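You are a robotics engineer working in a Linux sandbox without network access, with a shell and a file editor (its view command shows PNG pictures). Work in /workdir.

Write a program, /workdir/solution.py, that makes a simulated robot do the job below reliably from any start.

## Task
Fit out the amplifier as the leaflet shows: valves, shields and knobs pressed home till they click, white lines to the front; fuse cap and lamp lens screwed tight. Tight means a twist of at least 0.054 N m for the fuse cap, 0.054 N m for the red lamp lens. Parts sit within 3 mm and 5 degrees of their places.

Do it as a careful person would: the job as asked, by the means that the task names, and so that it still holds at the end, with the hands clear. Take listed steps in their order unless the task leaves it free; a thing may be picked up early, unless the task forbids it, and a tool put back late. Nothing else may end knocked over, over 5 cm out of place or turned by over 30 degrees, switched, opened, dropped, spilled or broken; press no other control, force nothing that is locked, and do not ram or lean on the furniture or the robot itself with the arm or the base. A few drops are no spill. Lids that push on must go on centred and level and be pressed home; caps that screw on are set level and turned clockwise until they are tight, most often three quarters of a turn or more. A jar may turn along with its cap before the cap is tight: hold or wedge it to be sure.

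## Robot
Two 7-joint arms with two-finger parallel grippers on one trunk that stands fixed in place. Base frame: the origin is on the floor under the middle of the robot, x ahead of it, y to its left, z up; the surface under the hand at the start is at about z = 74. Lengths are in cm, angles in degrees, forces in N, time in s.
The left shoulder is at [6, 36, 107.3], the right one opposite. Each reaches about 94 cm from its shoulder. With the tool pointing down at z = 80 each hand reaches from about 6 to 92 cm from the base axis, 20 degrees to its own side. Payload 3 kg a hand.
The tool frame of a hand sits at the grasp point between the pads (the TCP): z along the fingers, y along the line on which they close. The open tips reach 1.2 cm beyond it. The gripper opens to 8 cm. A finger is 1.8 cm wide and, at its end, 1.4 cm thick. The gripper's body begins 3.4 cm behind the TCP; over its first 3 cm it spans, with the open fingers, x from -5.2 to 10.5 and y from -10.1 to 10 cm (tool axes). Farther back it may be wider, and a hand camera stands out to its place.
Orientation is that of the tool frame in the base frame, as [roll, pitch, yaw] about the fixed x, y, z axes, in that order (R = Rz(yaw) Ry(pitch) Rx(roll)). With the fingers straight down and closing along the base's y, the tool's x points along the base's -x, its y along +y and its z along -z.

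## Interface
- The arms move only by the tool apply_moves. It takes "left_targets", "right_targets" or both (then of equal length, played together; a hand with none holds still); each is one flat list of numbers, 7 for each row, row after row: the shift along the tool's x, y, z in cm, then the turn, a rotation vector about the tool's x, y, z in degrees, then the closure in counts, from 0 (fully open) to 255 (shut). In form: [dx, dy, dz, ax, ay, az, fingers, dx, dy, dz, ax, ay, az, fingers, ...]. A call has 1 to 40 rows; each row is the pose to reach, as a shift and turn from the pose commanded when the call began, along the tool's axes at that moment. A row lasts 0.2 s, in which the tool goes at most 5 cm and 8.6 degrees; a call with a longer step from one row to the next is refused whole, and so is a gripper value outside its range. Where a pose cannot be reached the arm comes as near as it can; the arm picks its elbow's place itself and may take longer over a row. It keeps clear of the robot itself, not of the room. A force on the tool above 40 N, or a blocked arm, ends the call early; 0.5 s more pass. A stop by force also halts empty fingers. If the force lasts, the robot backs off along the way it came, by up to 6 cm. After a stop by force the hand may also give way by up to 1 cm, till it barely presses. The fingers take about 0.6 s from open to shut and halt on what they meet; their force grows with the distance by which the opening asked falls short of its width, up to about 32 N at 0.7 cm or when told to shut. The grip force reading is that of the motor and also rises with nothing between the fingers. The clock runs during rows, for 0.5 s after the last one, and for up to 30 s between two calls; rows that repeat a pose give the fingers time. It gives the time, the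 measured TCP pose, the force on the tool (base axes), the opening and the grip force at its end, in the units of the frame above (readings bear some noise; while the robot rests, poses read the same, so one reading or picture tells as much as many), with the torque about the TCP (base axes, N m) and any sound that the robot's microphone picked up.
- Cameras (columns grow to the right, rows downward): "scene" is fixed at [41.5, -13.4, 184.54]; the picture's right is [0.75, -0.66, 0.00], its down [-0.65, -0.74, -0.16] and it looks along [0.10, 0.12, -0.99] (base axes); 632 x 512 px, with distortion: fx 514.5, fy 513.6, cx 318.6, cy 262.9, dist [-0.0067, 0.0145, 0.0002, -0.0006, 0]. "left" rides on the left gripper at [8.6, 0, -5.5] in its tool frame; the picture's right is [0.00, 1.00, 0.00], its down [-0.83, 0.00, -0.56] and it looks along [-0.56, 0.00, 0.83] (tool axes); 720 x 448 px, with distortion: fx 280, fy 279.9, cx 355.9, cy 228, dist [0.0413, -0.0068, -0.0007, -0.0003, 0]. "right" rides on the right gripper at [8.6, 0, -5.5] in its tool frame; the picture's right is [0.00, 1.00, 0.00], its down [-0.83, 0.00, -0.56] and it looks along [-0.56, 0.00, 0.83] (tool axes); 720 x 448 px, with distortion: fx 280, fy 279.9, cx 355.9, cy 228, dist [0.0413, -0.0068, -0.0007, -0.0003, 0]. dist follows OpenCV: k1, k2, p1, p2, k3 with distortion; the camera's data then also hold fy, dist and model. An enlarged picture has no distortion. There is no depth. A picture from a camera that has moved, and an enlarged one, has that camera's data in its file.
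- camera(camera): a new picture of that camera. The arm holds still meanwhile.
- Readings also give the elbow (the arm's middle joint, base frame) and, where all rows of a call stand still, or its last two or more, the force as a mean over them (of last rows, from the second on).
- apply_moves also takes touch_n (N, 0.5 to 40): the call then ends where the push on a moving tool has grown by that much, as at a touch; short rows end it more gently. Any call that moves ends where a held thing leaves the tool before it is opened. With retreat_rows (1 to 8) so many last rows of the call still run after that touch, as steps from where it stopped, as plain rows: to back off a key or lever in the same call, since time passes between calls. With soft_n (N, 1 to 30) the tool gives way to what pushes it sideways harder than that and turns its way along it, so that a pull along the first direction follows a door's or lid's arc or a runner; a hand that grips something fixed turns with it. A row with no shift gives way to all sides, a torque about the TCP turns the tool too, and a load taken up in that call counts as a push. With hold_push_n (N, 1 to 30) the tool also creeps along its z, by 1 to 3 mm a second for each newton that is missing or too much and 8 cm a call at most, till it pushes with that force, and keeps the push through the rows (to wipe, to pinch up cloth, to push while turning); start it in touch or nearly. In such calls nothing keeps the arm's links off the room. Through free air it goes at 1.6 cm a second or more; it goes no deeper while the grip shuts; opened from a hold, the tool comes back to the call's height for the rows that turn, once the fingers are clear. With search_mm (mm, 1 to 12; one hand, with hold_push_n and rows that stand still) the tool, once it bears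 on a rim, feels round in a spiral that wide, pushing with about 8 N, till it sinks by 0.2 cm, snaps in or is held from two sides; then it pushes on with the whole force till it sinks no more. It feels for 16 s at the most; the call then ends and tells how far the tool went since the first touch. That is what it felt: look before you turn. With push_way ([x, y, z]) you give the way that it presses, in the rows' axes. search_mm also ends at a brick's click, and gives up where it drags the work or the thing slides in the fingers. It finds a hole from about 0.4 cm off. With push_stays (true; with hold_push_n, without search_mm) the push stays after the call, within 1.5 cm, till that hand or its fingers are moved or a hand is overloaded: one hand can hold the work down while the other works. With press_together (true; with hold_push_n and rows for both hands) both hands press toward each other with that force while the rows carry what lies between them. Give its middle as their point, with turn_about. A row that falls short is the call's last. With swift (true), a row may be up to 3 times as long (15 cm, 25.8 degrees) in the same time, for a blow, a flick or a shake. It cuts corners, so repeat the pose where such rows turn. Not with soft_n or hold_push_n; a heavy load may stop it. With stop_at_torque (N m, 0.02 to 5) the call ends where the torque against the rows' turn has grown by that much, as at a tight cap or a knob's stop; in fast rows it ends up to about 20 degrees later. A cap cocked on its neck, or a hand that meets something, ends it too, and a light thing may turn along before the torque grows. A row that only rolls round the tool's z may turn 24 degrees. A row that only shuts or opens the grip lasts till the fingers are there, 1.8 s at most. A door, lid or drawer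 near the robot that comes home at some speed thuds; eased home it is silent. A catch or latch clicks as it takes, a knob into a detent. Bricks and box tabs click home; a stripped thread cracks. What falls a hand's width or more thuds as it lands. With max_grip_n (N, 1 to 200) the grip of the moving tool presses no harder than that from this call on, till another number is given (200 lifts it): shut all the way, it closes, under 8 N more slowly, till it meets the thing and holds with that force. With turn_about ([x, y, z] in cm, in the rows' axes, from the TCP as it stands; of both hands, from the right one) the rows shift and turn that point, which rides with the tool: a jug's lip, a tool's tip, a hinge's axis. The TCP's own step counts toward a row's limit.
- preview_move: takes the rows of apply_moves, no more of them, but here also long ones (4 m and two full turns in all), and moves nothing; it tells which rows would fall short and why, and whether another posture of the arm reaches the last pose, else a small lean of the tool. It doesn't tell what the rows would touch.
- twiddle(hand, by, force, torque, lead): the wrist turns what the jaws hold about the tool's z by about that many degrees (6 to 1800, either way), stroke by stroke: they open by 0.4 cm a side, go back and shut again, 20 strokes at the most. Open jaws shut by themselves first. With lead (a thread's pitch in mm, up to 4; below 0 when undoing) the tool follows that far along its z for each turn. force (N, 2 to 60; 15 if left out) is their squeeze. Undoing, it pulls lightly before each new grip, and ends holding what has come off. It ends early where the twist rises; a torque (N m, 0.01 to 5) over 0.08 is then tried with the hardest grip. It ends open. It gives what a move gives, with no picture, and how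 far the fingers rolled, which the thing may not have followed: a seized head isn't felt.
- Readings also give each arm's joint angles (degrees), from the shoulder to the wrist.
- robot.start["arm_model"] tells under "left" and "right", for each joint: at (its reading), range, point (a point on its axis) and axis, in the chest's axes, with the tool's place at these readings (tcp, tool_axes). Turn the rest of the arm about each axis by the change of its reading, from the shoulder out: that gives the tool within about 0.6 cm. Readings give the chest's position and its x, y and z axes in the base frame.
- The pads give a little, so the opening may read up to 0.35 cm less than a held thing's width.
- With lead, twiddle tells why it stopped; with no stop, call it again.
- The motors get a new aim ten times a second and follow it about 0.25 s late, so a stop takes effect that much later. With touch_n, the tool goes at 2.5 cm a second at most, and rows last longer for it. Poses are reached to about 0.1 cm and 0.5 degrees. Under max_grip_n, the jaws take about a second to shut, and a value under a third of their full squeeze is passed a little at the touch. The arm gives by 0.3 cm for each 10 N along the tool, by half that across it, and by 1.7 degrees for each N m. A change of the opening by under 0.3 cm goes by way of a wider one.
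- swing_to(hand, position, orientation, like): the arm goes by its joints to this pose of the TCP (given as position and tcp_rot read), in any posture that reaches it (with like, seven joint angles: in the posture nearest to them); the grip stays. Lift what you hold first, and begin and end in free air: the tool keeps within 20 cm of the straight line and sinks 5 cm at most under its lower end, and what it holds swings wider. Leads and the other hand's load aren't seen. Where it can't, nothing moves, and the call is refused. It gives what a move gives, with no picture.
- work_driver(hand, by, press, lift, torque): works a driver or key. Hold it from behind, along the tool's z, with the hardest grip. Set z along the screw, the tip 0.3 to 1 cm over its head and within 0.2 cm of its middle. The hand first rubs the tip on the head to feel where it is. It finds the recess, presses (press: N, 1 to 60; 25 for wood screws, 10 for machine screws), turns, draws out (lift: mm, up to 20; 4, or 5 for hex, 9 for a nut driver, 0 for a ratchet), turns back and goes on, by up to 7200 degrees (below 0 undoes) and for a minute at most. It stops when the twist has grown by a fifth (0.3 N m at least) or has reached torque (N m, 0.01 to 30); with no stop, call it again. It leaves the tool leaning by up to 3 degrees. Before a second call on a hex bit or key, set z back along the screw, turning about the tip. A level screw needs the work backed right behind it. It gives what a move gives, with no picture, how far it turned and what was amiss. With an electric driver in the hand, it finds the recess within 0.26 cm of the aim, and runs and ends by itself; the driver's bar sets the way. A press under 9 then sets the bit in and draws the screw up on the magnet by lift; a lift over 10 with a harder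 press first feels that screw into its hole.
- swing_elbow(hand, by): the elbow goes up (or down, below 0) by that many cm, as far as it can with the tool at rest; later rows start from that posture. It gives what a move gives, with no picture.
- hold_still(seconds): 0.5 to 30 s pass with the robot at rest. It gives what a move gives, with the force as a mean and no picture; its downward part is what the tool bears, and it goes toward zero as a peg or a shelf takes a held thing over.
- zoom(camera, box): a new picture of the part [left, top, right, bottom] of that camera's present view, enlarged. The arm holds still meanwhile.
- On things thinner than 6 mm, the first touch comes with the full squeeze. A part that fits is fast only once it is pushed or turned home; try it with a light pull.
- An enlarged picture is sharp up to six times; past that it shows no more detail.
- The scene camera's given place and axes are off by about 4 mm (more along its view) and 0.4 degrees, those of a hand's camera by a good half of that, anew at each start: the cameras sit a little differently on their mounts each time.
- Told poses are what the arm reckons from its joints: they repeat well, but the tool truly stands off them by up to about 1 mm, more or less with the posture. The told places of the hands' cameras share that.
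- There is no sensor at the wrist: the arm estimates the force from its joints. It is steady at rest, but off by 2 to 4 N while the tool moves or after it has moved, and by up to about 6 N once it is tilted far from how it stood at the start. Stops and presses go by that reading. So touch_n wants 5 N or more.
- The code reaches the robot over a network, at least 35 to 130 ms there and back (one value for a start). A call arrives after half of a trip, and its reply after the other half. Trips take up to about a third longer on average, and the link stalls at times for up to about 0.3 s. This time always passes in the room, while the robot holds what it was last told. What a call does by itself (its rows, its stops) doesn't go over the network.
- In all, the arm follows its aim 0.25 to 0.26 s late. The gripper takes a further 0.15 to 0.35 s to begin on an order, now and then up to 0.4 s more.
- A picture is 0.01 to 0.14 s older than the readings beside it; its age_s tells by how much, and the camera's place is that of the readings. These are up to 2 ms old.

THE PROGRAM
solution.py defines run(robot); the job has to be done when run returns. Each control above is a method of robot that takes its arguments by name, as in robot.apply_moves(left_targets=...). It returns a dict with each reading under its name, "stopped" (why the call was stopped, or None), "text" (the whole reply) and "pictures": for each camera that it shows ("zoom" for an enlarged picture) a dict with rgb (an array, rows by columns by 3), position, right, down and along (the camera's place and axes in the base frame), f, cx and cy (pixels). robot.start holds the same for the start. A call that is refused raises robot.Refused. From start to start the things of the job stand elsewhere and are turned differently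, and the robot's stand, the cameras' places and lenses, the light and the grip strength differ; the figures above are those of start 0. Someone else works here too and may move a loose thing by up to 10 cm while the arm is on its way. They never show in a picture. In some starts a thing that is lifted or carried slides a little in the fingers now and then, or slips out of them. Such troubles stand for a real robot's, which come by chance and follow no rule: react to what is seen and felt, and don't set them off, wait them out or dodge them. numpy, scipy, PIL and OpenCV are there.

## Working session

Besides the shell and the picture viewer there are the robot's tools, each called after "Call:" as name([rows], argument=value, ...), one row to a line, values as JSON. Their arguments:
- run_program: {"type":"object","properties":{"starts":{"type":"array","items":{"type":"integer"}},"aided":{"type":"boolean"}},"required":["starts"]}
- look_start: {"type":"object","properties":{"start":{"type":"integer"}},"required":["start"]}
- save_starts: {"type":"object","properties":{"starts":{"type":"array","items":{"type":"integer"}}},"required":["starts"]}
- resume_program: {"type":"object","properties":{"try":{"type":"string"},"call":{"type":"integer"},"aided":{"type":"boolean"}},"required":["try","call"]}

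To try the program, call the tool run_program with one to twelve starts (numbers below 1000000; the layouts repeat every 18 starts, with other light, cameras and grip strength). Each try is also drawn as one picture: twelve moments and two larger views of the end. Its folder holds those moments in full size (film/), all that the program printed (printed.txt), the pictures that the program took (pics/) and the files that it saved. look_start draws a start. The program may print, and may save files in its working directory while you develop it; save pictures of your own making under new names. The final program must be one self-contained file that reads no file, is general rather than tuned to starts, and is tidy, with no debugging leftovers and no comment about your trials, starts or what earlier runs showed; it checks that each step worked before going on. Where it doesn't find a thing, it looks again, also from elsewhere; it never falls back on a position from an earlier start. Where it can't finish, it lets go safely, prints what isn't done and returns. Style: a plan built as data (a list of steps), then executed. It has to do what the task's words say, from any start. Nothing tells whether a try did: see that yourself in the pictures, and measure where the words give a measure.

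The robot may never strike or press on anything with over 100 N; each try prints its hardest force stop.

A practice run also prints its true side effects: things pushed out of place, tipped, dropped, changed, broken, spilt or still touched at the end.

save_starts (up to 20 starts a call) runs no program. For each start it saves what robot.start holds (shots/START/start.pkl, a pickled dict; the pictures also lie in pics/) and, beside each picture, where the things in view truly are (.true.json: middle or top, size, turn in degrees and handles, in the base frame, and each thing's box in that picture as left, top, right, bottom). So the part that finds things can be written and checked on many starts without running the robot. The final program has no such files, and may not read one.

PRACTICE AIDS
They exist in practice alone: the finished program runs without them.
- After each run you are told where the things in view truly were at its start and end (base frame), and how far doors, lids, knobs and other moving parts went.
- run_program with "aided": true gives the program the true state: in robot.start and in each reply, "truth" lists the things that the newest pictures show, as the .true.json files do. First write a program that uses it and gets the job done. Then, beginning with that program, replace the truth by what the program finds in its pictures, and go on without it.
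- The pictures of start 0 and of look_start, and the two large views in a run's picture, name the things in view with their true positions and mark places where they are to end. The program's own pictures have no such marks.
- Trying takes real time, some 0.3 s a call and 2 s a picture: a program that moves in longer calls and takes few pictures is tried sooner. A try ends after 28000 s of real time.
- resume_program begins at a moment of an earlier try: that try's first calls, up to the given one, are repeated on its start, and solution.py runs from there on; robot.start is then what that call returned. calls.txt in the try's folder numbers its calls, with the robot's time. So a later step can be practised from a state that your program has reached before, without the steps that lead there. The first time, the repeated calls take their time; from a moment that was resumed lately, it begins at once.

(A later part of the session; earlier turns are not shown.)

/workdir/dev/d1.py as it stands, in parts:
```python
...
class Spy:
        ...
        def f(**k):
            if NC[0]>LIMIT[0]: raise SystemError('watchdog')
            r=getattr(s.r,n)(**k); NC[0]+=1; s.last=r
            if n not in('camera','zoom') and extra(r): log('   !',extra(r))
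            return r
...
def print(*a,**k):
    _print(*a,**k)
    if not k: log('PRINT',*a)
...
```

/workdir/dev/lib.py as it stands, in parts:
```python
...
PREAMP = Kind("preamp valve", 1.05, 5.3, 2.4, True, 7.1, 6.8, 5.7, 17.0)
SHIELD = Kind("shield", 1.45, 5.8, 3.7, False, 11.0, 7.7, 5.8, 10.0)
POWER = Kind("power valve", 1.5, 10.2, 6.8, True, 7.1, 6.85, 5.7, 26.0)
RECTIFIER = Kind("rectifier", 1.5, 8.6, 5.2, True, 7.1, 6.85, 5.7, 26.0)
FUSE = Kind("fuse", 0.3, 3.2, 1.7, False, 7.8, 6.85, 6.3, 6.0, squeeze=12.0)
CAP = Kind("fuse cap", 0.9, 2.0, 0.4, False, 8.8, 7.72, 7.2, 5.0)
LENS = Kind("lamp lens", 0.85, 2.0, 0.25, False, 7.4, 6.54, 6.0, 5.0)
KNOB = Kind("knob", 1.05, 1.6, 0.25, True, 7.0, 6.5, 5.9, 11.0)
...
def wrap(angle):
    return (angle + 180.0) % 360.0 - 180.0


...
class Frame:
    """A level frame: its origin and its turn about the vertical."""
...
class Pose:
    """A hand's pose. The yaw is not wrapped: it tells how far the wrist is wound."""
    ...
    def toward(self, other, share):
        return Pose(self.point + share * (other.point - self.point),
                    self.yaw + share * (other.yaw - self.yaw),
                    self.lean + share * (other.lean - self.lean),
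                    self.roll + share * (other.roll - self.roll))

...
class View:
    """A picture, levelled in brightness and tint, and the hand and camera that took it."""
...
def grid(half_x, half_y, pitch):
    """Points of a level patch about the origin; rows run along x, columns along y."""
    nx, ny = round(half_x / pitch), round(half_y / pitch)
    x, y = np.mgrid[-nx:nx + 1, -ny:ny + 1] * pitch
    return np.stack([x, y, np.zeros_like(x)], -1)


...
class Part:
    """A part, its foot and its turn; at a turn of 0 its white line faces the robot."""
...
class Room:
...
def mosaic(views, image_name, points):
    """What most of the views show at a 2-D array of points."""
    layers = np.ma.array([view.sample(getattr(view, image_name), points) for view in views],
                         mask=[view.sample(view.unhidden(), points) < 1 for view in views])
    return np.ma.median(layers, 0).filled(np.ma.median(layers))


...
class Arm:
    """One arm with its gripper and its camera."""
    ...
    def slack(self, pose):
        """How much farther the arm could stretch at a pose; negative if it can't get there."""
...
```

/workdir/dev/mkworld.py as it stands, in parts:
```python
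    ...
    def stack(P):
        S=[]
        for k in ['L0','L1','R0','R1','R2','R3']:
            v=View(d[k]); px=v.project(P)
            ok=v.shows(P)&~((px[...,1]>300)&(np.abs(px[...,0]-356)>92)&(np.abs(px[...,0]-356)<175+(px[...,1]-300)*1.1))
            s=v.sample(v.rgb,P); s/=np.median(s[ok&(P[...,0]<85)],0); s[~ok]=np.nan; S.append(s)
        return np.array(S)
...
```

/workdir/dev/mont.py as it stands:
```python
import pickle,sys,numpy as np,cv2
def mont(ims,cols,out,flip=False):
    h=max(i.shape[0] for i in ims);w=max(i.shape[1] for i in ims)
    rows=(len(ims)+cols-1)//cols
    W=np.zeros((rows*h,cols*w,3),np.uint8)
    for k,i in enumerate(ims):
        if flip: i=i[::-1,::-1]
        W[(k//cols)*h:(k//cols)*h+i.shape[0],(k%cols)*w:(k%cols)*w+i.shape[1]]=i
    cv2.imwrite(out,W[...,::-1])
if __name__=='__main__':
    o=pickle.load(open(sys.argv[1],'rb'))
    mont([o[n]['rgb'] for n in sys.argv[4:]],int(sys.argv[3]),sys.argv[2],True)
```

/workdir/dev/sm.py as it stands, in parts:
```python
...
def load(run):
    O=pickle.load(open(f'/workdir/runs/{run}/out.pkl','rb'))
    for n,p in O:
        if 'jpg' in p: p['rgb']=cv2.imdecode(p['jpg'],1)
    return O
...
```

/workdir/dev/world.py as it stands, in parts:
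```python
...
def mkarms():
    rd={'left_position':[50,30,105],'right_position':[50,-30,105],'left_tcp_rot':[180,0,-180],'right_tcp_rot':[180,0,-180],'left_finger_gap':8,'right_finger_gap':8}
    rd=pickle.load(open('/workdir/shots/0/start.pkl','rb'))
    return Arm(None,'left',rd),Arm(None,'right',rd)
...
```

Call:
run_program(starts=[2,3,4,8,13,1,7,12,14,16,17], aided=true)

```text
start 2: the program ran to its end; ended at 1946 s after 1250 calls; force stops 0; side effects: none; picture: runs/023_start2/film.png
truly, at the start (base frame, cm): fuse middle [64.6, 27.6, 75.9], turned -71.0 degrees; small preamp valve middle [68.6, 28.9, 77.7], turned -71.0 degrees; valve shield middle [72.5, -18.7, 76.9], turned -107.0 degrees; small preamp valve middle [75.2, 31.2, 77.7], turned -71.0 degrees; valve shield middle [78.6, -24.0, 76.9], turned -110.0 degrees; small preamp valve middle [81.9, 33.4, 77.7], turned -71.0 degrees; valve shield middle [83.7, -32.4, 76.9], turned -88.0 degrees; black power valve middle [72.2, 36.5, 79.5], turned -71.0 degrees; black power valve middle [78.8, 38.7, 79.5], turned -71.0 degrees; red rectifier valve middle [65.5, 34.2, 78.7], turned -71.0 degrees; cream knob middle [54.2, -17.9, 74.8], turned -114.0 degrees; cream knob middle [55.1, -21.9, 74.8], turned -88.0 degrees; cream knob middle [61.9, -24.9, 74.8], turned -100.0 degrees; cream knob middle [58.6, -17.7, 74.8], turned 82.0 degrees; cream knob middle [67.9, -21.1, 74.8], turned -106.0 degrees; fuse cap middle [48.5, -11.0, 75.0], turned -121.0 degrees
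truly, at the end (base frame, cm): small preamp valve middle [65.4, 18.0, 82.4], turned -90.0 degrees; valve shield middle [65.4, 12.6, 82.7], turned 125.0 degrees; small preamp valve middle [65.4, 12.6, 82.4], turned -89.0 degrees; valve shield middle [65.4, 18.0, 82.7], turned -49.0 degrees; small preamp valve middle [65.4, 7.2, 82.4], turned -89.0 degrees; valve shield middle [65.4, 7.2, 82.7], turned 43.0 degrees; black power valve middle [65.5, 1.3, 84.9], turned -90.0 degrees; black power valve middle [68.6, -9.6, 81.2], turned 21.0 degrees; red rectifier valve middle [60.5, -18.1, 75.6], turned 158.0 degrees; cream knob middle [54.2, -17.9, 74.8], turned -114.0 degrees; cream knob middle [55.1, -21.9, 74.8], turned -88.0 degrees; cream knob middle [61.1, -27.5, 74.8], turned -67.0 degrees; cream knob middle [58.0, -17.5, 74.8], turned 80.0 degrees; cream knob middle [73.9, -23.2, 74.8], turned -71.0 degrees; fuse cap middle [59.1, -10.2, 82.2], turned -81.0 degrees; red lamp lens middle [59.1, -5.5, 81.0], turned 140.0 degrees
step 12 knob the knob is not where it was seen
step 12 knob the right hand has no free way
CRASH Trouble('the right hand has no free way')

start 3: the program ran to its end; ended at 2208 s after 1464 calls; force stops 0; side effects: none; picture: runs/023_start3/film.png
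truly, at the start (base frame, cm): fuse middle [67.0, 36.3, 75.9], turned -112.0 degrees; small preamp valve middle [70.8, 34.7, 77.7], turned -112.0 degrees; valve shield middle [84.8, -16.8, 76.9], turned -90.0 degrees; small preamp valve middle [77.3, 32.1, 77.7], turned -112.0 degrees; valve shield middle [81.7, -26.9, 76.9], turned -73.0 degrees; small preamp valve middle [83.8, 29.4, 77.7], turned -112.0 degrees; valve shield middle [85.5, -32.6, 76.9], turned -115.0 degrees; black power valve middle [78.5, 38.1, 79.5], turned -112.0 degrees; black power valve middle [85.0, 35.4, 79.5], turned -112.0 degrees; red rectifier valve middle [72.0, 40.7, 78.7], turned -112.0 degrees; cream knob middle [74.3, -24.0, 74.8], turned -118.0 degrees; cream knob middle [55.1, -16.2, 74.8], turned -114.0 degrees; cream knob middle [52.9, -21.5, 74.8], turned -97.0 degrees; cream knob middle [69.0, -18.9, 74.8], turned -46.0 degrees; cream knob middle [67.6, -29.3, 74.8], turned -59.0 degrees; fuse cap middle [67.0, -24.2, 75.0], turned 111.0 degrees
truly, at the end (base frame, cm): small preamp valve middle [70.4, 18.0, 82.4], turned -90.0 degrees; valve shield middle [70.4, 7.2, 82.7], turned -35.0 degrees; small preamp valve middle [70.4, 12.6, 82.4], turned -88.0 degrees; valve shield middle [70.4, 18.0, 82.7], turned -33.0 degrees; small preamp valve middle [70.4, 7.2, 82.4], turned -90.0 degrees; valve shield middle [70.4, 12.6, 82.7], turned -70.0 degrees; black power valve middle [70.5, 1.3, 84.8], turned -90.0 degrees; black power valve middle [70.4, -4.4, 84.9], turned -90.0 degrees; red rectifier valve middle [70.4, -10.1, 84.2], turned -90.0 degrees; cream knob middle [64.1, 13.3, 80.7], turned -89.0 degrees; cream knob middle [64.1, 18.0, 80.7], turned -89.0 degrees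; cream knob middle [64.1, 8.6, 80.7], turned -90.0 degrees; cream knob middle [64.1, -0.8, 80.7], turned -90.0 degrees; cream knob middle [76.9, -29.4, 74.8], turned -57.0 degrees; fuse cap middle [64.1, -10.2, 82.2], turned 126.0 degrees; red lamp lens middle [64.1, -5.5, 81.0], turned -147.0 degrees
step 15 knob the fingers did not close on it

start 4: the program ran to its end; ended at 344 s after 227 calls; force stops 0; side effects: none; picture: runs/023_start4/film.png
truly, at the start (base frame, cm): fuse middle [58.5, 15.5, 75.9], turned -64.0 degrees; small preamp valve middle [62.3, 17.4, 77.7], turned -64.0 degrees; valve shield middle [75.3, -27.0, 76.9], turned -113.0 degrees; small preamp valve middle [68.6, 20.4, 77.7], turned -64.0 degrees; valve shield middle [73.1, -42.2, 76.9], turned -89.0 degrees; small preamp valve middle [74.9, 23.5, 77.7], turned -64.0 degrees; valve shield middle [80.6, -40.0, 76.9], turned -67.0 degrees; black power valve middle [64.9, 25.3, 79.5], turned -64.0 degrees; black power valve middle [71.1, 28.4, 79.5], turned -64.0 degrees; red rectifier valve middle [58.6, 22.2, 78.7], turned -64.0 degrees; cream knob middle [55.9, -28.4, 74.8], turned -107.0 degrees; cream knob middle [74.6, -36.0, 74.8], turned -99.0 degrees; cream knob middle [52.6, -36.0, 74.8], turned -84.0 degrees; cream knob middle [78.9, -34.2, 74.8], turned -111.0 degrees; cream knob middle [66.4, -38.7, 74.8], turned -83.0 degrees; fuse cap middle [82.8, -44.7, 75.0], turned 24.0 degrees
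truly, at the end (base frame, cm): fuse middle [58.5, 15.5, 75.9], turned -64.0 degrees; small preamp valve middle [70.4, 8.0, 82.4], turned -91.0 degrees; valve shield middle [75.3, -27.0, 76.9], turned -113.0 degrees; small preamp valve middle [70.4, -2.8, 82.4], turned -90.0 degrees; valve shield middle [73.1, -42.2, 76.9], turned -89.0 degrees; small preamp valve middle [70.4, 2.6, 82.4], turned -91.0 degrees; valve shield middle [80.6, -40.0, 76.9], turned -67.0 degrees; black power valve middle [64.8, 25.3, 79.5], turned -64.0 degrees; black power valve middle [71.1, 28.3, 79.5], turned -64.0 degrees; red rectifier valve middle [58.6, 22.2, 78.7], turned -64.0 degrees; cream knob middle [55.9, -28.4, 74.8], turned -107.0 degrees; cream knob middle [74.6, -36.0, 74.8], turned -99.0 degrees; cream knob middle [52.6, -36.0, 74.8], turned -84.0 degrees; cream knob middle [78.9, -34.2, 74.8], turned -111.0 degrees; cream knob middle [66.4, -38.7, 74.8], turned -83.0 degrees; fuse cap middle [82.8, -44.7, 75.0], turned 24.0 degrees
step 3 shield the left hand was held up (stopped in row 24 (left hand): the arm was block
CRASH Trouble('the left hand was held up (stopped in row 5 (left hand): the arm was blocked (forearm on something outside); the commanded pose is now the measured one)')

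start 8: the program ran to its end; ended at 342 s after 220 calls; force stops 0; side effects: none; picture: runs/023_start8/film.png
truly, at the start (base frame, cm): fuse middle [62.8, 34.9, 75.9], turned -91.0 degrees; small preamp valve middle [67.0, 34.9, 77.7], turned -91.0 degrees; valve shield middle [79.2, -15.0, 76.9], turned -59.0 degrees; small preamp valve middle [74.0, 34.8, 77.7], turned -91.0 degrees; valve shield middle [88.7, -20.2, 76.9], turned -114.0 degrees; small preamp valve middle [81.0, 34.7, 77.7], turned -91.0 degrees; valve shield middle [79.1, -30.8, 76.9], turned -86.0 degrees; black power valve middle [72.9, 40.8, 79.5], turned -91.0 degrees; black power valve middle [79.9, 40.7, 79.5], turned -91.0 degrees; red rectifier valve middle [65.9, 40.9, 78.7], turned -91.0 degrees; cream knob middle [69.3, -12.5, 74.8], turned -67.0 degrees; cream knob middle [50.0, -12.7, 74.8], turned 121.0 degrees; cream knob middle [57.6, -25.2, 74.8], turned -80.0 degrees; cream knob middle [60.1, -14.3, 74.8], turned -97.0 degrees; cream knob middle [79.2, -23.3, 74.8], turned 108.0 degrees; fuse cap middle [88.1, -27.1, 75.0], turned -54.0 degrees
truly, at the end (base frame, cm): fuse middle [62.8, 34.9, 75.9], turned -91.0 degrees; small preamp valve middle [65.4, 23.0, 82.5], turned -91.0 degrees; valve shield middle [79.2, -15.1, 76.9], turned -61.0 degrees; small preamp valve middle [65.4, 17.6, 82.3], turned -90.0 degrees; valve shield middle [88.7, -20.2, 76.9], turned -114.0 degrees; small preamp valve middle [65.4, 12.2, 82.5], turned -89.0 degrees; valve shield middle [79.1, -30.8, 76.9], turned -86.0 degrees; black power valve middle [72.9, 40.8, 79.5], turned -91.0 degrees; black power valve middle [79.9, 40.7, 79.5], turned -91.0 degrees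; red rectifier valve middle [65.9, 40.9, 78.7], turned -91.0 degrees; cream knob middle [69.3, -12.5, 74.8], turned -67.0 degrees; cream knob middle [50.0, -12.7, 74.8], turned 121.0 degrees; cream knob middle [57.6, -25.2, 74.8], turned -80.0 degrees; cream knob middle [60.1, -14.3, 74.8], turned -97.0 degrees; cream knob middle [79.2, -23.3, 74.8], turned 108.0 degrees; red lamp lens middle [84.0, -14.9, 75.0], turned -121.0 degrees
step 3 shield the right hand has no free way
CRASH Trouble('the right hand has no free way')

start 13: the program ran to its end; ended at 326 s after 217 calls; force stops 0; side effects: none; picture: runs/023_start13/film.png
truly, at the start (base frame, cm): fuse middle [57.9, 17.0, 75.9], turned -82.0 degrees; small preamp valve middle [62.1, 17.6, 77.7], turned -82.0 degrees; valve shield middle [71.4, -30.0, 76.9], turned -76.0 degrees; small preamp valve middle [69.0, 18.6, 77.7], turned -82.0 degrees; valve shield middle [81.2, -31.6, 76.9], turned -125.0 degrees; small preamp valve middle [76.0, 19.6, 77.7], turned -82.0 degrees; valve shield middle [78.1, -37.4, 76.9], turned -63.0 degrees; black power valve middle [67.0, 24.4, 79.5], turned -82.0 degrees; black power valve middle [73.9, 25.4, 79.5], turned -82.0 degrees; red rectifier valve middle [60.1, 23.4, 78.7], turned -82.0 degrees; cream knob middle [54.5, -27.9, 74.8], turned -116.0 degrees; cream knob middle [58.8, -38.3, 74.8], turned -77.0 degrees; cream knob middle [57.9, -34.2, 74.8], turned 88.0 degrees; cream knob middle [75.8, -31.3, 74.8], turned -87.0 degrees; cream knob middle [59.6, -28.1, 74.8], turned -104.0 degrees; fuse cap middle [44.6, -19.0, 75.0], turned 39.0 degrees
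truly, at the end (base frame, cm): fuse middle [57.9, 17.0, 75.9], turned -82.0 degrees; small preamp valve middle [65.4, 8.0, 82.4], turned -91.0 degrees; valve shield middle [71.4, -30.0, 76.9], turned -76.0 degrees; small preamp valve middle [65.4, 2.5, 82.4], turned -89.0 degrees; valve shield middle [81.2, -31.6, 76.9], turned -125.0 degrees; small preamp valve middle [65.4, -2.9, 82.5], turned -89.0 degrees; valve shield middle [78.1, -37.4, 76.9], turned -63.0 degrees; black power valve middle [67.0, 24.4, 79.5], turned -82.0 degrees; black power valve middle [73.9, 25.4, 79.5], turned -82.0 degrees; red rectifier valve middle [60.1, 23.4, 78.7], turned -82.0 degrees; cream knob middle [54.5, -27.9, 74.8], turned -116.0 degrees; cream knob middle [58.8, -38.3, 74.8], turned -77.0 degrees; cream knob middle [57.9, -34.2, 74.8], turned 88.0 degrees; cream knob middle [75.8, -31.3, 74.8], turned -87.0 degrees; cream knob middle [59.6, -28.1, 74.8], turned -104.0 degrees; fuse cap middle [44.6, -19.0, 75.0], turned 39.0 degrees
step 3 shield the left hand was held up (stopped in row 23 (left hand): the arm was block
CRASH Trouble('the left hand was held up (stopped in row 4 (left hand): the arm was blocked (forearm on something outside); the commanded pose is now the measured one)')

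start 1: the program ran to its end; ended at 581 s after 324 calls; force stops 0; side effects: none; picture: runs/023_start1/film.png
truly, at the start (base frame, cm): fuse middle [62.6, 30.7, 75.9], turned -119.0 degrees; small preamp valve middle [66.3, 28.7, 77.7], turned -119.0 degrees; valve shield middle [79.1, -25.8, 76.9], turned -109.0 degrees; small preamp valve middle [72.4, 25.3, 77.7], turned -119.0 degrees; valve shield middle [71.0, -23.6, 76.9], turned 17.0 degrees; small preamp valve middle [78.5, 21.9, 77.7], turned -119.0 degrees; valve shield middle [87.2, -32.2, 76.9], turned -90.0 degrees; black power valve middle [74.3, 31.1, 79.5], turned -119.0 degrees; black power valve middle [80.4, 27.7, 79.5], turned -119.0 degrees; red rectifier valve middle [68.1, 34.5, 78.7], turned -119.0 degrees; cream knob middle [58.8, -25.5, 74.8], turned -107.0 degrees; cream knob middle [50.8, -29.0, 74.8], turned -115.0 degrees; cream knob middle [69.8, -39.7, 74.8], turned 96.0 degrees; cream knob middle [60.3, -21.1, 74.8], turned -85.0 degrees; cream knob middle [59.9, -29.3, 74.8], turned -90.0 degrees; fuse cap middle [65.2, -31.6, 75.0], turned 70.0 degrees
truly, at the end (base frame, cm): fuse middle [50.9, -17.8, 74.3], turned -104.0 degrees; small preamp valve middle [72.8, 31.3, 76.8], turned 80.0 degrees; valve shield middle [84.1, -31.2, 75.5], turned -46.0 degrees; small preamp valve middle [72.4, 25.3, 77.7], turned -119.0 degrees; valve shield middle [71.0, -23.6, 76.9], turned 17.0 degrees; small preamp valve middle [78.5, 21.9, 77.7], turned -119.0 degrees; valve shield middle [87.2, -32.2, 76.9], turned -90.0 degrees; black power valve middle [44.5, 4.0, 75.6], turned 178.0 degrees; black power valve middle [80.4, 27.7, 79.5], turned -119.0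 degrees; red rectifier valve middle [68.1, 34.5, 78.7], turned -119.0 degrees; cream knob middle [58.8, -25.5, 74.8], turned -107.0 degrees; cream knob middle [46.8, -29.5, 74.8], turned -133.0 degrees; cream knob middle [69.8, -39.7, 74.8], turned 96.0 degrees; cream knob middle [60.3, -20.5, 74.8], turned -91.0 degrees; cream knob middle [59.9, -29.3, 74.8], turned -90.0 degrees; fuse cap middle [48.4, -25.8, 74.9], turned -111.0 degrees
CRASH Trouble('the left hand was held up (stopped in row 15 (left hand): the arm was blocked (forearm on something outside); the commanded pose is now the measured one)')

start 7: the program ran to its end; ended at 1097 s after 586 calls; force stops 0; side effects: none; picture: runs/023_start7/film.png
truly, at the start (base frame, cm): fuse middle [61.5, 22.4, 75.9], turned -91.0 degrees; small preamp valve middle [65.7, 22.4, 77.7], turned -91.0 degrees; valve shield middle [74.9, -25.0, 76.9], turned -73.0 degrees; small preamp valve middle [72.7, 22.2, 77.7], turned -91.0 degrees; valve shield middle [80.7, -20.0, 76.9], turned -105.0 degrees; small preamp valve middle [79.7, 22.1, 77.7], turned -91.0 degrees; valve shield middle [72.0, -30.1, 76.9], turned -101.0 degrees; black power valve middle [71.7, 28.2, 79.5], turned -91.0 degrees; black power valve middle [78.7, 28.1, 79.5], turned -91.0 degrees; red rectifier valve middle [64.7, 28.4, 78.7], turned -91.0 degrees; cream knob middle [50.1, -11.3, 74.8], turned -121.0 degrees; cream knob middle [54.7, -33.8, 74.8], turned -118.0 degrees; cream knob middle [59.7, -34.3, 74.8], turned -84.0 degrees; cream knob middle [59.7, -24.5, 74.8], turned -144.0 degrees; cream knob middle [67.4, -29.8, 74.8], turned 18.0 degrees; fuse cap middle [83.1, -31.5, 75.0], turned -87.0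 degrees
truly, at the end (base frame, cm): fuse middle [57.4, 22.2, 74.3], turned 160.0 degrees; small preamp valve middle [68.9, 2.6, 80.6], turned 159.0 degrees; valve shield middle [75.6, -25.8, 75.5], turned -76.0 degrees; small preamp valve middle [49.2, 7.1, 75.1], turned 158.0 degrees; valve shield middle [80.7, -20.0, 76.9], turned -105.0 degrees; small preamp valve middle [79.7, 22.1, 77.7], turned -91.0 degrees; valve shield middle [69.3, -31.2, 75.5], turned -38.0 degrees; black power valve middle [59.1, 1.4, 81.2], turned 85.0 degrees; black power valve middle [78.7, 28.1, 79.5], turned -91.0 degrees; red rectifier valve middle [35.3, -3.4, 75.6], turned -66.0 degrees; cream knob middle [57.5, -3.7, 80.6], turned 63.0 degrees; cream knob middle [68.4, -12.7, 80.4], turned 111.0 degrees; cream knob middle [59.7, -34.3, 74.8], turned -84.0 degrees; cream knob middle [51.1, 3.0, 74.8], turned 139.0 degrees; cream knob middle [66.9, -29.4, 74.8], turned 16.0 degrees; fuse cap middle [49.0, 20.2, 75.0], turned 57.0 degrees
CRASH Trouble('the left hand was held up (stopped in row 14 (left hand): the arm was blocked; the commanded pose is now the measured one)')

start 12: the program ran to its end; ended at 1235 s after 599 calls; force stops 0; side effects: none; picture: runs/023_start12/film.png
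truly, at the start (base frame, cm): fuse middle [51.0, 39.4, 75.9], turned -98.0 degrees; small preamp valve middle [55.2, 38.9, 77.7], turned -98.0 degrees; valve shield middle [69.7, -18.3, 76.9], turned -63.0 degrees; small preamp valve middle [62.1, 38.0, 77.7], turned -98.0 degrees; valve shield middle [88.6, -19.5, 76.9], turned -119.0 degrees; small preamp valve middle [69.1, 37.0, 77.7], turned -98.0 degrees; valve shield middle [88.7, -26.2, 76.9], turned -67.0 degrees; black power valve middle [61.7, 44.1, 79.5], turned -98.0 degrees; black power valve middle [68.7, 43.1, 79.5], turned -98.0 degrees; red rectifier valve middle [54.8, 45.0, 78.7], turned -98.0 degrees; cream knob middle [52.7, -6.0, 74.8], turned -21.0 degrees; cream knob middle [55.3, -21.0, 74.8], turned -93.0 degrees; cream knob middle [57.2, -25.3, 74.8], turned -120.0 degrees; cream knob middle [50.9, -13.3, 74.8], turned -105.0 degrees; cream knob middle [62.9, -18.4, 74.8], turned -74.0 degrees; fuse cap middle [52.0, -0.1, 75.0], turned -69.0 degrees
truly, at the end (base frame, cm): fuse middle [56.5, 27.9, 74.3], turned 97.0 degrees; small preamp valve middle [61.0, 28.8, 75.0], turned -4.0 degrees; valve shield middle [68.3, 0.5, 81.1], turned 175.0 degrees; small preamp valve middle [48.3, 12.5, 75.0], turned 117.0 degrees; valve shield middle [88.6, -19.5, 76.9], turned -119.0 degrees; small preamp valve middle [69.1, 37.0, 77.7], turned -97.0 degrees; valve shield middle [82.3, -32.0, 75.5], turned 1.0 degrees; black power valve middle [41.1, 13.0, 75.6], turned 68.0 degrees; black power valve middle [68.7, 43.1, 79.5], turned -97.0 degrees; red rectifier valve middle [52.1, 1.1, 75.6], turned -45.0 degrees; cream knob middle [52.7, -6.0, 74.8], turned -21.0 degrees; cream knob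 middle [60.7, 22.4, 80.4], turned -58.0 degrees; cream knob middle [52.7, 16.3, 75.0], turned 8.0 degrees; cream knob middle [37.0, -10.7, 74.8], turned -105.0 degrees; cream knob middle [62.9, -18.4, 74.8], turned -74.0 degrees; fuse cap middle [53.9, -19.2, 75.0], turned -101.0 degrees
CRASH Trouble('the right hand has no free way')

start 14: the program ran to its end; ended at 414 s after 210 calls; force stops 0; side effects: none; picture: runs/023_start14/film.png
truly, at the start (base frame, cm): fuse middle [53.3, 22.5, 75.9], turned -55.0 degrees; small preamp valve middle [56.7, 24.9, 77.7], turned -55.0 degrees; valve shield middle [75.7, -22.0, 76.9], turned -76.0 degrees; small preamp valve middle [62.5, 29.0, 77.7], turned -55.0 degrees; valve shield middle [65.7, -35.8, 76.9], turned -62.0 degrees; small preamp valve middle [68.2, 33.0, 77.7], turned -55.0 degrees; valve shield middle [72.1, -32.2, 76.9], turned -72.0 degrees; black power valve middle [58.0, 33.2, 79.5], turned -55.0 degrees; black power valve middle [63.8, 37.2, 79.5], turned -55.0 degrees; red rectifier valve middle [52.3, 29.2, 78.7], turned -55.0 degrees; cream knob middle [57.5, -22.3, 74.8], turned -93.0 degrees; cream knob middle [52.8, -30.2, 74.8], turned -102.0 degrees; cream knob middle [59.5, -28.8, 74.8], turned 134.0 degrees; cream knob middle [69.8, -25.0, 74.8], turned -71.0 degrees; cream knob middle [64.9, -29.9, 74.8], turned -166.0 degrees; fuse cap middle [89.2, -20.7, 75.0], turned 159.0 degrees
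truly, at the end (base frame, cm): fuse middle [46.6, 21.7, 74.3], turned 26.0 degrees; small preamp valve middle [56.7, 24.9, 77.7], turned -55.0 degrees; valve shield middle [75.7, -22.0, 76.9], turned -76.0 degrees; small preamp valve middle [62.5, 29.0, 77.7], turned -55.0 degrees; valve shield middle [65.7, -35.8, 76.9], turned -62.0 degrees; small preamp valve middle [68.2, 33.0, 77.7], turned -55.0 degrees; valve shield middle [38.9, -2.5, 75.5], turned 6.0 degrees; black power valve middle [42.7, -13.3, 75.6], turned 66.0 degrees; black power valve middle [63.8, 37.2, 79.5], turned -55.0 degrees; red rectifier valve middle [52.3, 29.2, 78.7], turned -55.0 degrees; cream knob middle [57.5, -22.3, 74.8], turned -93.0 degrees; cream knob middle [52.8, -30.2, 74.8], turned -102.0 degrees; cream knob middle [59.5, -28.8, 74.8], turned 134.0 degrees; cream knob middle [69.8, -25.0, 74.8], turned -71.0 degrees; cream knob middle [51.8, -1.5, 74.8], turned -134.0 degrees; fuse cap middle [78.1, -29.3, 75.0], turned 69.0 degrees
Looking again: the sockets or the fingers are not seen clearly.
CRASH Trouble('the left hand has no free way')

start 16: the program ran to its end; ended at 1252 s after 634 calls; force stops 0; side effects: none; picture: runs/023_start16/film.png
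truly, at the start (base frame, cm): fuse middle [59.3, 26.4, 75.9], turned -80.0 degrees; small preamp valve middle [63.4, 27.1, 77.7], turned -80.0 degrees; valve shield middle [81.3, -13.4, 76.9], turned -94.0 degrees; small preamp valve middle [70.3, 28.3, 77.7], turned -80.0 degrees; valve shield middle [82.7, -25.3, 76.9], turned -86.0 degrees; small preamp valve middle [77.2, 29.5, 77.7], turned -80.0 degrees; valve shield middle [75.0, -38.0, 76.9], turned -82.0 degrees; black power valve middle [68.1, 34.0, 79.5], turned -80.0 degrees; black power valve middle [75.0, 35.2, 79.5], turned -80.0 degrees; red rectifier valve middle [61.2, 32.8, 78.7], turned -80.0 degrees; cream knob middle [58.3, -21.0, 74.8], turned -97.0 degrees; cream knob middle [70.5, -36.5, 74.8], turned -109.0 degrees; cream knob middle [60.8, -39.5, 74.8], turned -94.0 degrees; cream knob middle [67.5, -21.5, 74.8], turned -71.0 degrees; cream knob middle [64.6, -29.8, 74.8], turned -49.0 degrees; fuse cap middle [82.3, -36.7, 75.0], turned -68.0 degrees
truly, at the end (base frame, cm): fuse middle [54.8, 22.1, 74.3], turned -104.0 degrees; small preamp valve middle [39.2, 2.1, 75.1], turned 46.0 degrees; valve shield middle [81.3, -13.4, 76.9], turned -94.0 degrees; small preamp valve middle [70.3, 28.2, 77.8], turned -80.0 degrees; valve shield middle [51.4, 8.3, 76.9], turned 20.0 degrees; small preamp valve middle [58.7, 5.5, 80.6], turned -98.0 degrees; valve shield middle [74.6, -37.3, 75.5], turned -44.0 degrees; black power valve middle [69.9, 31.3, 77.4], turned -121.0 degrees; black power valve middle [44.0, -14.0, 79.1], turned -90.0 degrees; red rectifier valve middle [63.3, 1.9, 82.3], turned 85.0 degrees; cream knob middle [58.3, -21.0, 74.8], turned -97.0 degrees; cream knob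 middle [48.2, -27.2, 74.8], turned -4.0 degrees; cream knob middle [62.4, -10.0, 80.4], turned -112.0 degrees; cream knob middle [67.5, -21.5, 74.8], turned -71.0 degrees; cream knob middle [55.3, 7.0, 74.8], turned 92.0 degrees; fuse cap middle [62.9, -5.3, 80.5], turned -46.0 degrees

start 17: the program ran to its end; ended at 1051 s after 541 calls; force stops 0; side effects: none; picture: runs/023_start17/film.png
truly, at the start (base frame, cm): fuse middle [58.2, 26.2, 75.9], turned -76.0 degrees; small preamp valve middle [62.2, 27.2, 77.7], turned -76.0 degrees; valve shield middle [80.7, -25.8, 76.9], turned 97.0 degrees; small preamp valve middle [69.0, 29.0, 77.7], turned -76.0 degrees; valve shield middle [71.4, -33.3, 76.9], turned -95.0 degrees; small preamp valve middle [75.8, 30.7, 77.7], turned -76.0 degrees; valve shield middle [69.1, -39.0, 76.9], turned -110.0 degrees; black power valve middle [66.4, 34.5, 79.5], turned -76.0 degrees; black power valve middle [73.1, 36.2, 79.5], turned -76.0 degrees; red rectifier valve middle [59.6, 32.7, 78.7], turned -76.0 degrees; cream knob middle [50.2, -14.0, 74.8], turned -113.0 degrees; cream knob middle [49.4, -30.2, 74.8], turned -33.0 degrees; cream knob middle [59.7, -27.3, 74.8], turned 7.0 degrees; cream knob middle [57.5, -22.6, 74.8], turned -120.0 degrees; cream knob middle [65.8, -30.8, 74.8], turned -85.0 degrees; fuse cap middle [83.8, -33.3, 75.0], turned 130.0 degrees
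truly, at the end (base frame, cm): fuse middle [53.9, 19.1, 74.3], turned -17.0 degrees; small preamp valve middle [48.9, 16.7, 75.1], turned 177.0 degrees; valve shield middle [76.2, -30.1, 76.9], turned 25.0 degrees; small preamp valve middle [71.9, 17.3, 75.1], turned 95.0 degrees; valve shield middle [47.3, 4.9, 75.5], turned 96.0 degrees; small preamp valve middle [75.8, 30.7, 77.7], turned -76.0 degrees; valve shield middle [69.1, -39.0, 76.9], turned -110.0 degrees; black power valve middle [61.7, 43.6, 75.6], turned -173.0 degrees; black power valve middle [73.1, 36.2, 79.5], turned -76.0 degrees; red rectifier valve middle [61.0, 8.2, 81.2], turned 178.0 degrees; cream knob middle [62.8, -20.3, 74.8], turned 102.0 degrees; cream knob middle [26.8, -27.9, 74.8], turned -90.0 degrees; cream knob middle [59.7, -27.3, 74.8], turned 7.0 degrees; cream knob middle [57.5, -22.6, 74.8], turned -120.0 degrees; cream knob middle [51.6, -7.0, 75.0], turned -77.0 degrees; fuse cap middle [85.0, -42.1, 75.0], turned 135.0 degrees
CRASH Trouble('the left hand was held up (stopped in row 24 (left hand): the arm was blocked (forearm on something outside); the commanded pose is now the measured one)')
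```

```bash
cd /workdir; for s in 4 13 8; do echo == $s; grep "TROUBLE\|STRAIGHT\|joints" runs/023_start$s/log.txt | tail -5 | cut -c1-150; grep -A30 Traceback runs/023_start$s/log.txt | grep -o "in [a-z_]*$" | tr '\n' ' '; done; for s in 1 7 17 12 14 2; do echo; echo -n "$s: ";  grep -A40 Traceback runs/023_start$s/log.txt | grep -o "in [a-z_]*$" | tr '\n' ' '; done; echo; grep -h "TW " runs/023_start{2,3}/log.txt | tr -d ','; grep -h STRAIGHT runs/023_start3/log.txt | cut -c1-130 | head -12; grep -h "T after" runs/023_start16/log.txt
```

```text
== 4
36   STRAIGHT right [-31. -32.  18. 153.  11.  57. -22.] [-31. -31.  18. 153.  11.  57. -22.] 1s
93   joints [ 10.  43.  16.  89. -14.  49. -54.]
144   joints [   2.   56.   37.   74.  -34.   66. -172.]
196   joints [ 22.  54.  15.  69. -19.  61. -59.]
223 TROUBLE at [ 42.02 -44.03 103.95] gap 8.0 [-30. -31.  18. 153.  11.  57. -21.]
in full in fetch in fetch in travel in park in move in run in _run in full in travel in park in move == 13
39   STRAIGHT right [-31. -31.  18. 152.  11.  58. -22.] [-19. -30.   7. 153.   4.  57. -16.] 1s
90   joints [ 12.  36.  14. 102. -12.  44. -52.]
139   joints [ 21.  41.  12.  90. -21.  56. -51.]
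188   joints [ 24.  47.  14.  81. -22.  60. -48.]
213 TROUBLE at [ 42.02 -44.02 103.99] gap 8.01 [-19. -30.   7. 153.   4.  57. -16.]
in full in fetch in fetch in travel in park in move in run in _run in full in travel in park in move == 8
139   joints [  6.  31.  14. 109. -24.  45. -59.]
175   joints [ 10.  35.  17. 103. -32.  50. -58.]
202   STRAIGHT left [  8. -32. -20. 153. -13.  57.  -2.] [ -1. -30. -11. 153.  -7.  57.  -7.] 1s
217 TROUBLE at [ 79.22 -15.03  82.21] gap 2.85 [-2. 56. 19. 77. 20. 44. 88.]
    _h(j,c); log('  joints',c.arm.read('joint angles').round()); true(c.arm,c.part.kind,c.goal.origin,'hover')
in full in press_home in feel_in in hover in hover in travel in route in run in _run in full in travel in route 
1: in run in _run in drops in close in travel in park in move 
7: in run in _run in drops in close in travel in park in move 
17: in run in _run in drops in close in travel in park in move 
12: in run in _run in drops in fetch in fetch in travel in park in route 
14: in run in _run in drops in travel in park in route 
2: in full in press_home in feel_in in hover in hover in travel in route in run in _run in full in travel in route 
801   TW 1415 [12 -7 -9 1 8 -5 12 -1 -4 -8 8 -5 6 -28 3]
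1125   TW 1410 [-2 8 0 14 -16 11 12 15 6 3 -1 3 12 -10 -3 3 -2 6 -7 -2 -8 9 -37 3 17 -6 0 -14 -7 -4 20 -5 -1 -6 2 1 -4 2 -1 -5 6 6 2 19 7 0]
725   TW 1425 [-2 -3 2 -3 2 0 -6 3 0 -5 -5 16 0 7 6 10]
1010   TW 1435 [0 -3 3 -2 -10 2 0 6 3 2 5 1 -6 -2 -5 -6 -4 -2 -9 5 -4 0 2 8 5 3 -1 2 -5 4 5 13 16 17 11 13 15 8 9 7]
234   STRAIGHT left [  9. -32. -20. 153. -13.  58.  -2.] [-19. -30.   7. 153.   4.  57. -16.] 2s
349   STRAIGHT right [-40. -33.  26. 152.  16.  59. -26.] [ -7. -30.  -6. 153.  -3.  57. -10.] 2s
583   STRAIGHT left [-40. -33.  26. 152.  16.  59. -26.] [-19. -30.   7. 153.   4.  57. -16.] 1s
1014   STRAIGHT right [  7. -32. -19. 153. -12.  58.  -3.] [ -7. -30.  -6. 153.  -3.  57. -10.] 1s
1353   STRAIGHT right [ 29. -38. -40. 152. -27.  62.   9.] [ -6. -30.  -6. 153.  -4.  57. -10.] 2s
1384   STRAIGHT left [  8. -32. -20. 153. -12.  58.  -2.] [-20. -30.   7. 153.   4.  57. -16.] 2s
633   T after inhand [-0.   -0.03 -7.76] dyaw -0 tilt 0 | vs [ 0.01 -0.03] foot 0.0 turn 0
```

```bash
cd /workdir && grep -v " gap \|joints\|T hover\|STRAIGHT" runs/023_start2/log.txt | awk '$1>=400 && $1<=1250' | grep -v "heard: snap'\]" | sed -E 's/(push [A-Za-z]+) .* ([^ ]+\[[^]]*\]\*? end)/\1 \2/' | cut -c1-140 | head -60; python3 - <<'EOF'
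import cv2,glob
a=cv2.imread('/workdir/runs/023_start13/film.png')[600:]; b=cv2.imread('/workdir/runs/023_start2/film.png')[200:600]
cv2.imwrite('/workdir/v/a.png',cv2.vconcat([a,b]))
EOF
```

```text
400 FETCH power valve left m2.3 [72.13 36.56 74.4 ] turn 19 yaw 19>-190 lean 0 roll 0 open 3.9 -> [65.41  1.33 79.71] t=624
452   push False 0.05[-5 5 27] end 0.05
462   TURN 170.0 [65.3, 1.3, 84.8] 0
484   push False 0.43[-1 2 28] end 0.43
509   push True -0.29[-1 3 12]* end -0.29
520   TURN 0.0 [65.5, 1.3, 84.9] 0
520 FETCH power valve left m2.3 [78.76 38.81 74.4 ] turn 19 yaw -21>-40 lean 0 roll 0 open 3.9 -> [65.42 -4.37 79.71] t=807
560   push True -0.03[-0 2 14]* end -0.03
569   TURN -1.0 [65.5, -4.4, 84.8] 1
569 FETCH rectifier left m2.2 [65.5  34.31 74.4 ] turn 19 yaw -41>-60 lean 5 roll 0 open 3.9 -> [ 65.43 -10.07  79.71] t=879
613   push True 0.05[-4 2 14]* end 0.05
622   TURN 1.0 [65.5, -10.2, 84.0] 1
622 FETCH fuse left m2.2 [64.59 27.66 74.3 ] turn 19 yaw 49>-165 lean -5 roll 0 open 1.5 -> [ 59.13 -10.19  80.31] t=957
657   push False end -0.03
670 FETCH fuse cap left m2.1 [ 48.5  -10.25  74.  ] turn 0 yaw -0>40 lean 15 roll 0 open 2.7 -> [ 59.13 -10.19  81.21] t=1021
708   push False 0.35[-2 5 7] end 0.35
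712    ! ['heard: pop, pop']
801   TW 1415 [12, -7, -9, 1, 8, -5, 12, -1, -4, -8, 8, -5, 6, -28, 3]
803 FETCH lamp lens right m1.3 [ 69.95 -25.85  74.  ] turn 0 yaw 0>5 lean 20 roll 0 open 2.6 -> [59.15 -5.55 80.05] t=1284
846   push False 0.43[-0 -3 6] end 0.43
1125   TW 1410 [-2, 8, 0, 14, -16, 11, 12, 15, 6, 3, -1, 3, 12, -10, -3, 3, -2, 6, -7, -2, -8, 9, -37, 3, 17, -6, 0, -14, -7, -4, 20, -5, -1
1127 FETCH knob right m2.2 [ 61.85 -24.8   74.  ] turn 0 yaw 195>195 lean -5 roll 0 open 3.0 -> [59.23 17.95 79.95] t=1751
1132 PRINT step 12 knob the knob is not where it was seen
1230   NOW {'name': 'cream knob', 'centre': [61.1, -27.4, 74.8], 'size': [2.0, 2.0, 1.6], 'yaw': -67.0, 'tilt': 0, 'foot_top_z': [74.0, 75.6
1230 PARTS nob[ 73.8 -23.2]/28 nob[ 54.2 -17.9]/-20 nob[ 61.  -27.5]/18 nob[ 55. -22.]/-5 nob[ 58.  -17.4]/170
1230 FETCH knob right m2.2 [ 60.95 -27.5   74.  ] turn 18 yaw 198>180 lean -5 roll 0 open 3.0 -> [59.23 17.95 79.95] t=1901
1247 PRINT step 12 knob the right hand has no free way
1250 Traceback (most recent call last):
```

View /workdir/v/a.png

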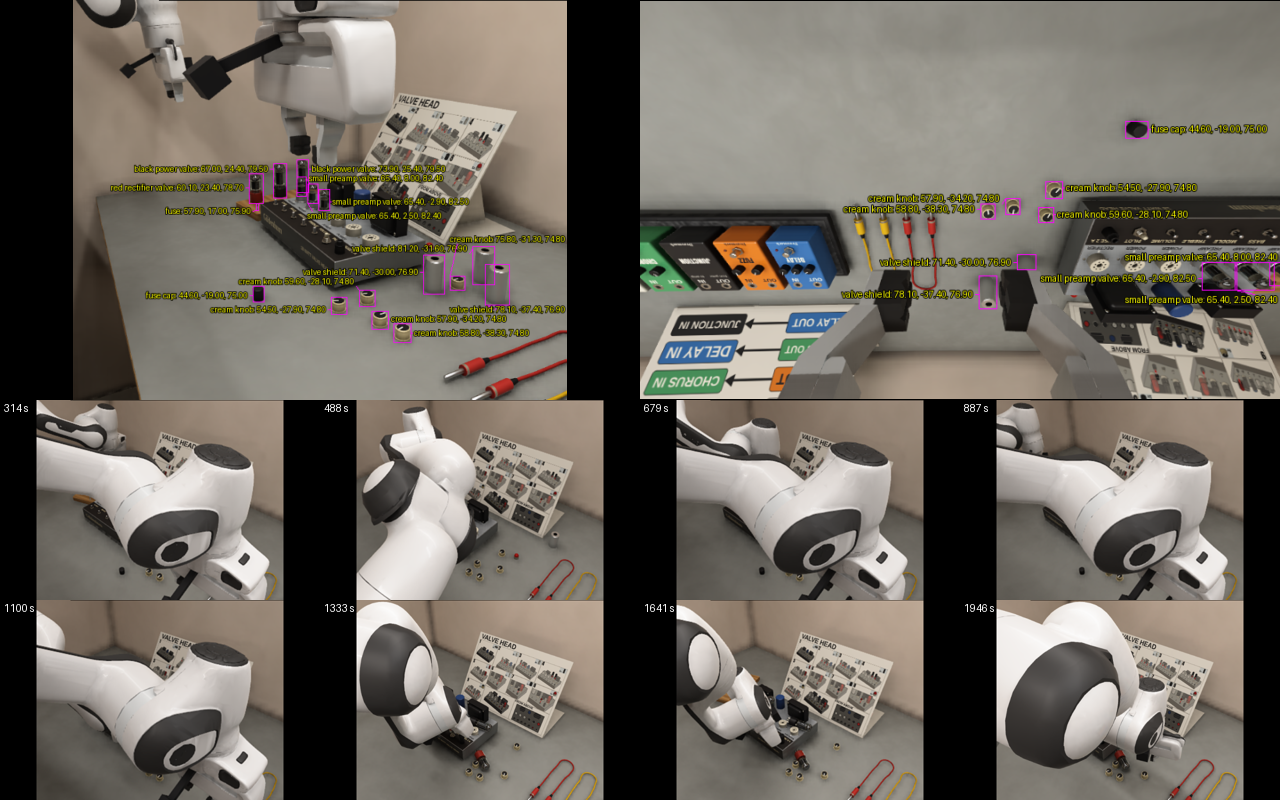

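```bash
cd /workdir
cat > dev/data.py <<'EOF'
import pickle,cv2,numpy as np,glob,functools
from scipy.spatial.transform import Rotation as Ro
from lib import *
np.set_printoptions(precision=2,suppress=True,linewidth=200)
K={k.name:k for k in (PREAMP,SHIELD,POWER,RECTIFIER,FUSE,CAP,LENS,KNOB)}
TN={PREAMP:'small preamp valve',SHIELD:'valve shield',POWER:'black power valve',RECTIFIER:'red rectifier valve',FUSE:'fuse',CAP:'fuse cap',LENS:'red lamp lens',KNOB:'cream knob'}
@functools.lru_cache(4)
def raw(run): return pickle.load(open(f"/workdir/runs/{run.replace('_','_start')}/out.pkl",'rb'))
def runs(p): return sorted(f.split('/')[-2].replace('start','') for f in glob.glob(f'/workdir/runs/{p}_start*/out.pkl'))
def mkview(p,mount=None):
    r,pi,y=Ro.from_matrix(p['R']).as_euler('xyz',degrees=True)
    v=View(dict(p,rgb=cv2.imdecode(p['jpg'],1)),Pose(p['tcp'],wrap(y+180),pi,wrap(r+180)),p['gap'],p['mount'] if mount is None else mount); v.p=p; return v
def room_of(s):
    return Room(Frame(*s['amp']),Frame(*s['rack']),Frame(*s['leaflet']),[Part(K[n],f,t,ft) for n,f,t,ft in s['parts']])
def show(v,s=1):
    return cv2.resize(np.clip(v.rgb*150,0,255).astype(np.uint8),None,fx=s,fy=s,interpolation=cv2.INTER_AREA)
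def arms(run):
    st=pickle.load(open('/workdir/shots/0/start.pkl','rb')); return [Arm(None,s,dict(st)) for s in ('right','left')]
EOF
cd dev && cat > t16.py <<'EOF'
from data import *
from mont import mont
ims=[]
for run in ('023_13','023_8','023_3'):
    O=raw(run); s=[p for n,p in O if n=='state'][0]; V=[mkview(p,s['mounts'][p['side']]) for n,p in O if n.startswith('survey') and p['tcp'][2]>101]
    G=grid(50,80,.3)+(62,0,74); im=np.stack([mosaic(V,n,G) for n in ('gray','red','yellow')],-1)
    print(run,s['amp'][0],[(int(y),round(float(np.median(im[100:250,int((y+80)/.3),1]+im[100:250,int((y+80)/.3),2])),3)) for y in s['amp'][0][1]+np.arange(50,68,2)])
    im=np.clip(np.stack([im[...,0]*(1+3*im[...,1]),im[...,0],im[...,0]*(1-3*im[...,2])],-1)*150,0,255).astype(np.uint8)[::-1,::-1]; ims.append(np.ascontiguousarray(im))
mont(ims,3,'/workdir/v/a.png')
R,L=arms(0)
for a,b in ((Pose(np.array([60.95,-27.5,78.5]),198,-5),Pose(np.array([59.23,17.95,84]),180,-5)),):
    for h in (84,88,92,96): print(h,np.array([R.slack(replace(a,point=np.r_[a.point[:2],h]).toward(replace(b,point=np.r_[b.point[:2],h]),s)) for s in np.linspace(0,1,11)]))
EOF
python3 t16.py; for s in 8 12 14; do grep "FETCH\|DROP" ../runs/023_start$s/log.txt | tail -2 | cut -c1-150; done
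```

```text
023_13 [66.09 -5.91 74.05] [(44, 0.004), (46, 0.004), (48, 0.001), (50, 0.001), (52, 0.003), (54, 0.024), (56, 0.034), (58, 0.031), (60, 0.03)]
023_8 [66.02  8.95 74.03] [(58, 0.005), (60, 0.005), (62, 0.006), (64, 0.006), (66, 0.008), (68, 0.042), (70, 0.043), (72, 0.039), (74, 0.038)]
023_3 [70.99  4.01 74.02] [(54, 0.003), (56, 0.004), (58, 0.003), (60, 0.004), (62, 0.007), (64, 0.045), (66, 0.04), (68, 0.035), (70, 0.033)]
84 [19.19 19.87 20.93 21.9  21.82 19.79 17.48 14.93 12.16  9.2   6.07]
88 [19.06 19.74 20.81 22.22 21.94 19.89 17.58 15.02 12.24  9.28  6.15]
92 [19.29 19.97 21.02 22.43 21.73 19.69 17.38 14.83 12.06  9.1   5.98]
96 [19.86 20.53 21.58 22.93 21.21 19.19 16.9  14.36 11.62  8.68  5.57]
164 FETCH preamp valve left m2.1 [80.97 34.69 75.1 ] turn -1 yaw -106>-105 lean -15 roll 0 open 3.0 -> [65.41 12.15 79.73] t=257
200 FETCH shield right m1.9 [ 79.1 -14.9  74. ] turn 0 yaw -95>230 lean -30 roll 0 open 3.8 -> [65.36 22.99 79.81] t=308
456   DROP [58.82 16.53 95.05] {'name': 'small preamp valve', 'centre': [48.3, 12.5, 75.0], 'size': [2.1, 2.1, 5.3], 'yaw': 117.0, 'tilt': 91, 'foot_t
599 FETCH preamp valve left m1.7 [69.03 36.88 75.1 ] turn -8 yaw -113>-105 lean 5 roll 0 open 3.0 -> [ 43.89 -21.97  73.98] t=1235
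207   DROP [51.97 24.66 82.76] {'name': 'fuse', 'centre': [46.6, 21.7, 74.3], 'size': [0.6, 0.6, 3.2], 'yaw': 26.0, 'tilt': 90, 'foot_top_z': [73.9, 7
207 FETCH preamp valve left m2.3 [56.61 24.9  75.1 ] turn 35 yaw -5>-40 lean 0 roll 0 open 3.0 -> [65.33 13.05 79.62] t=407
```

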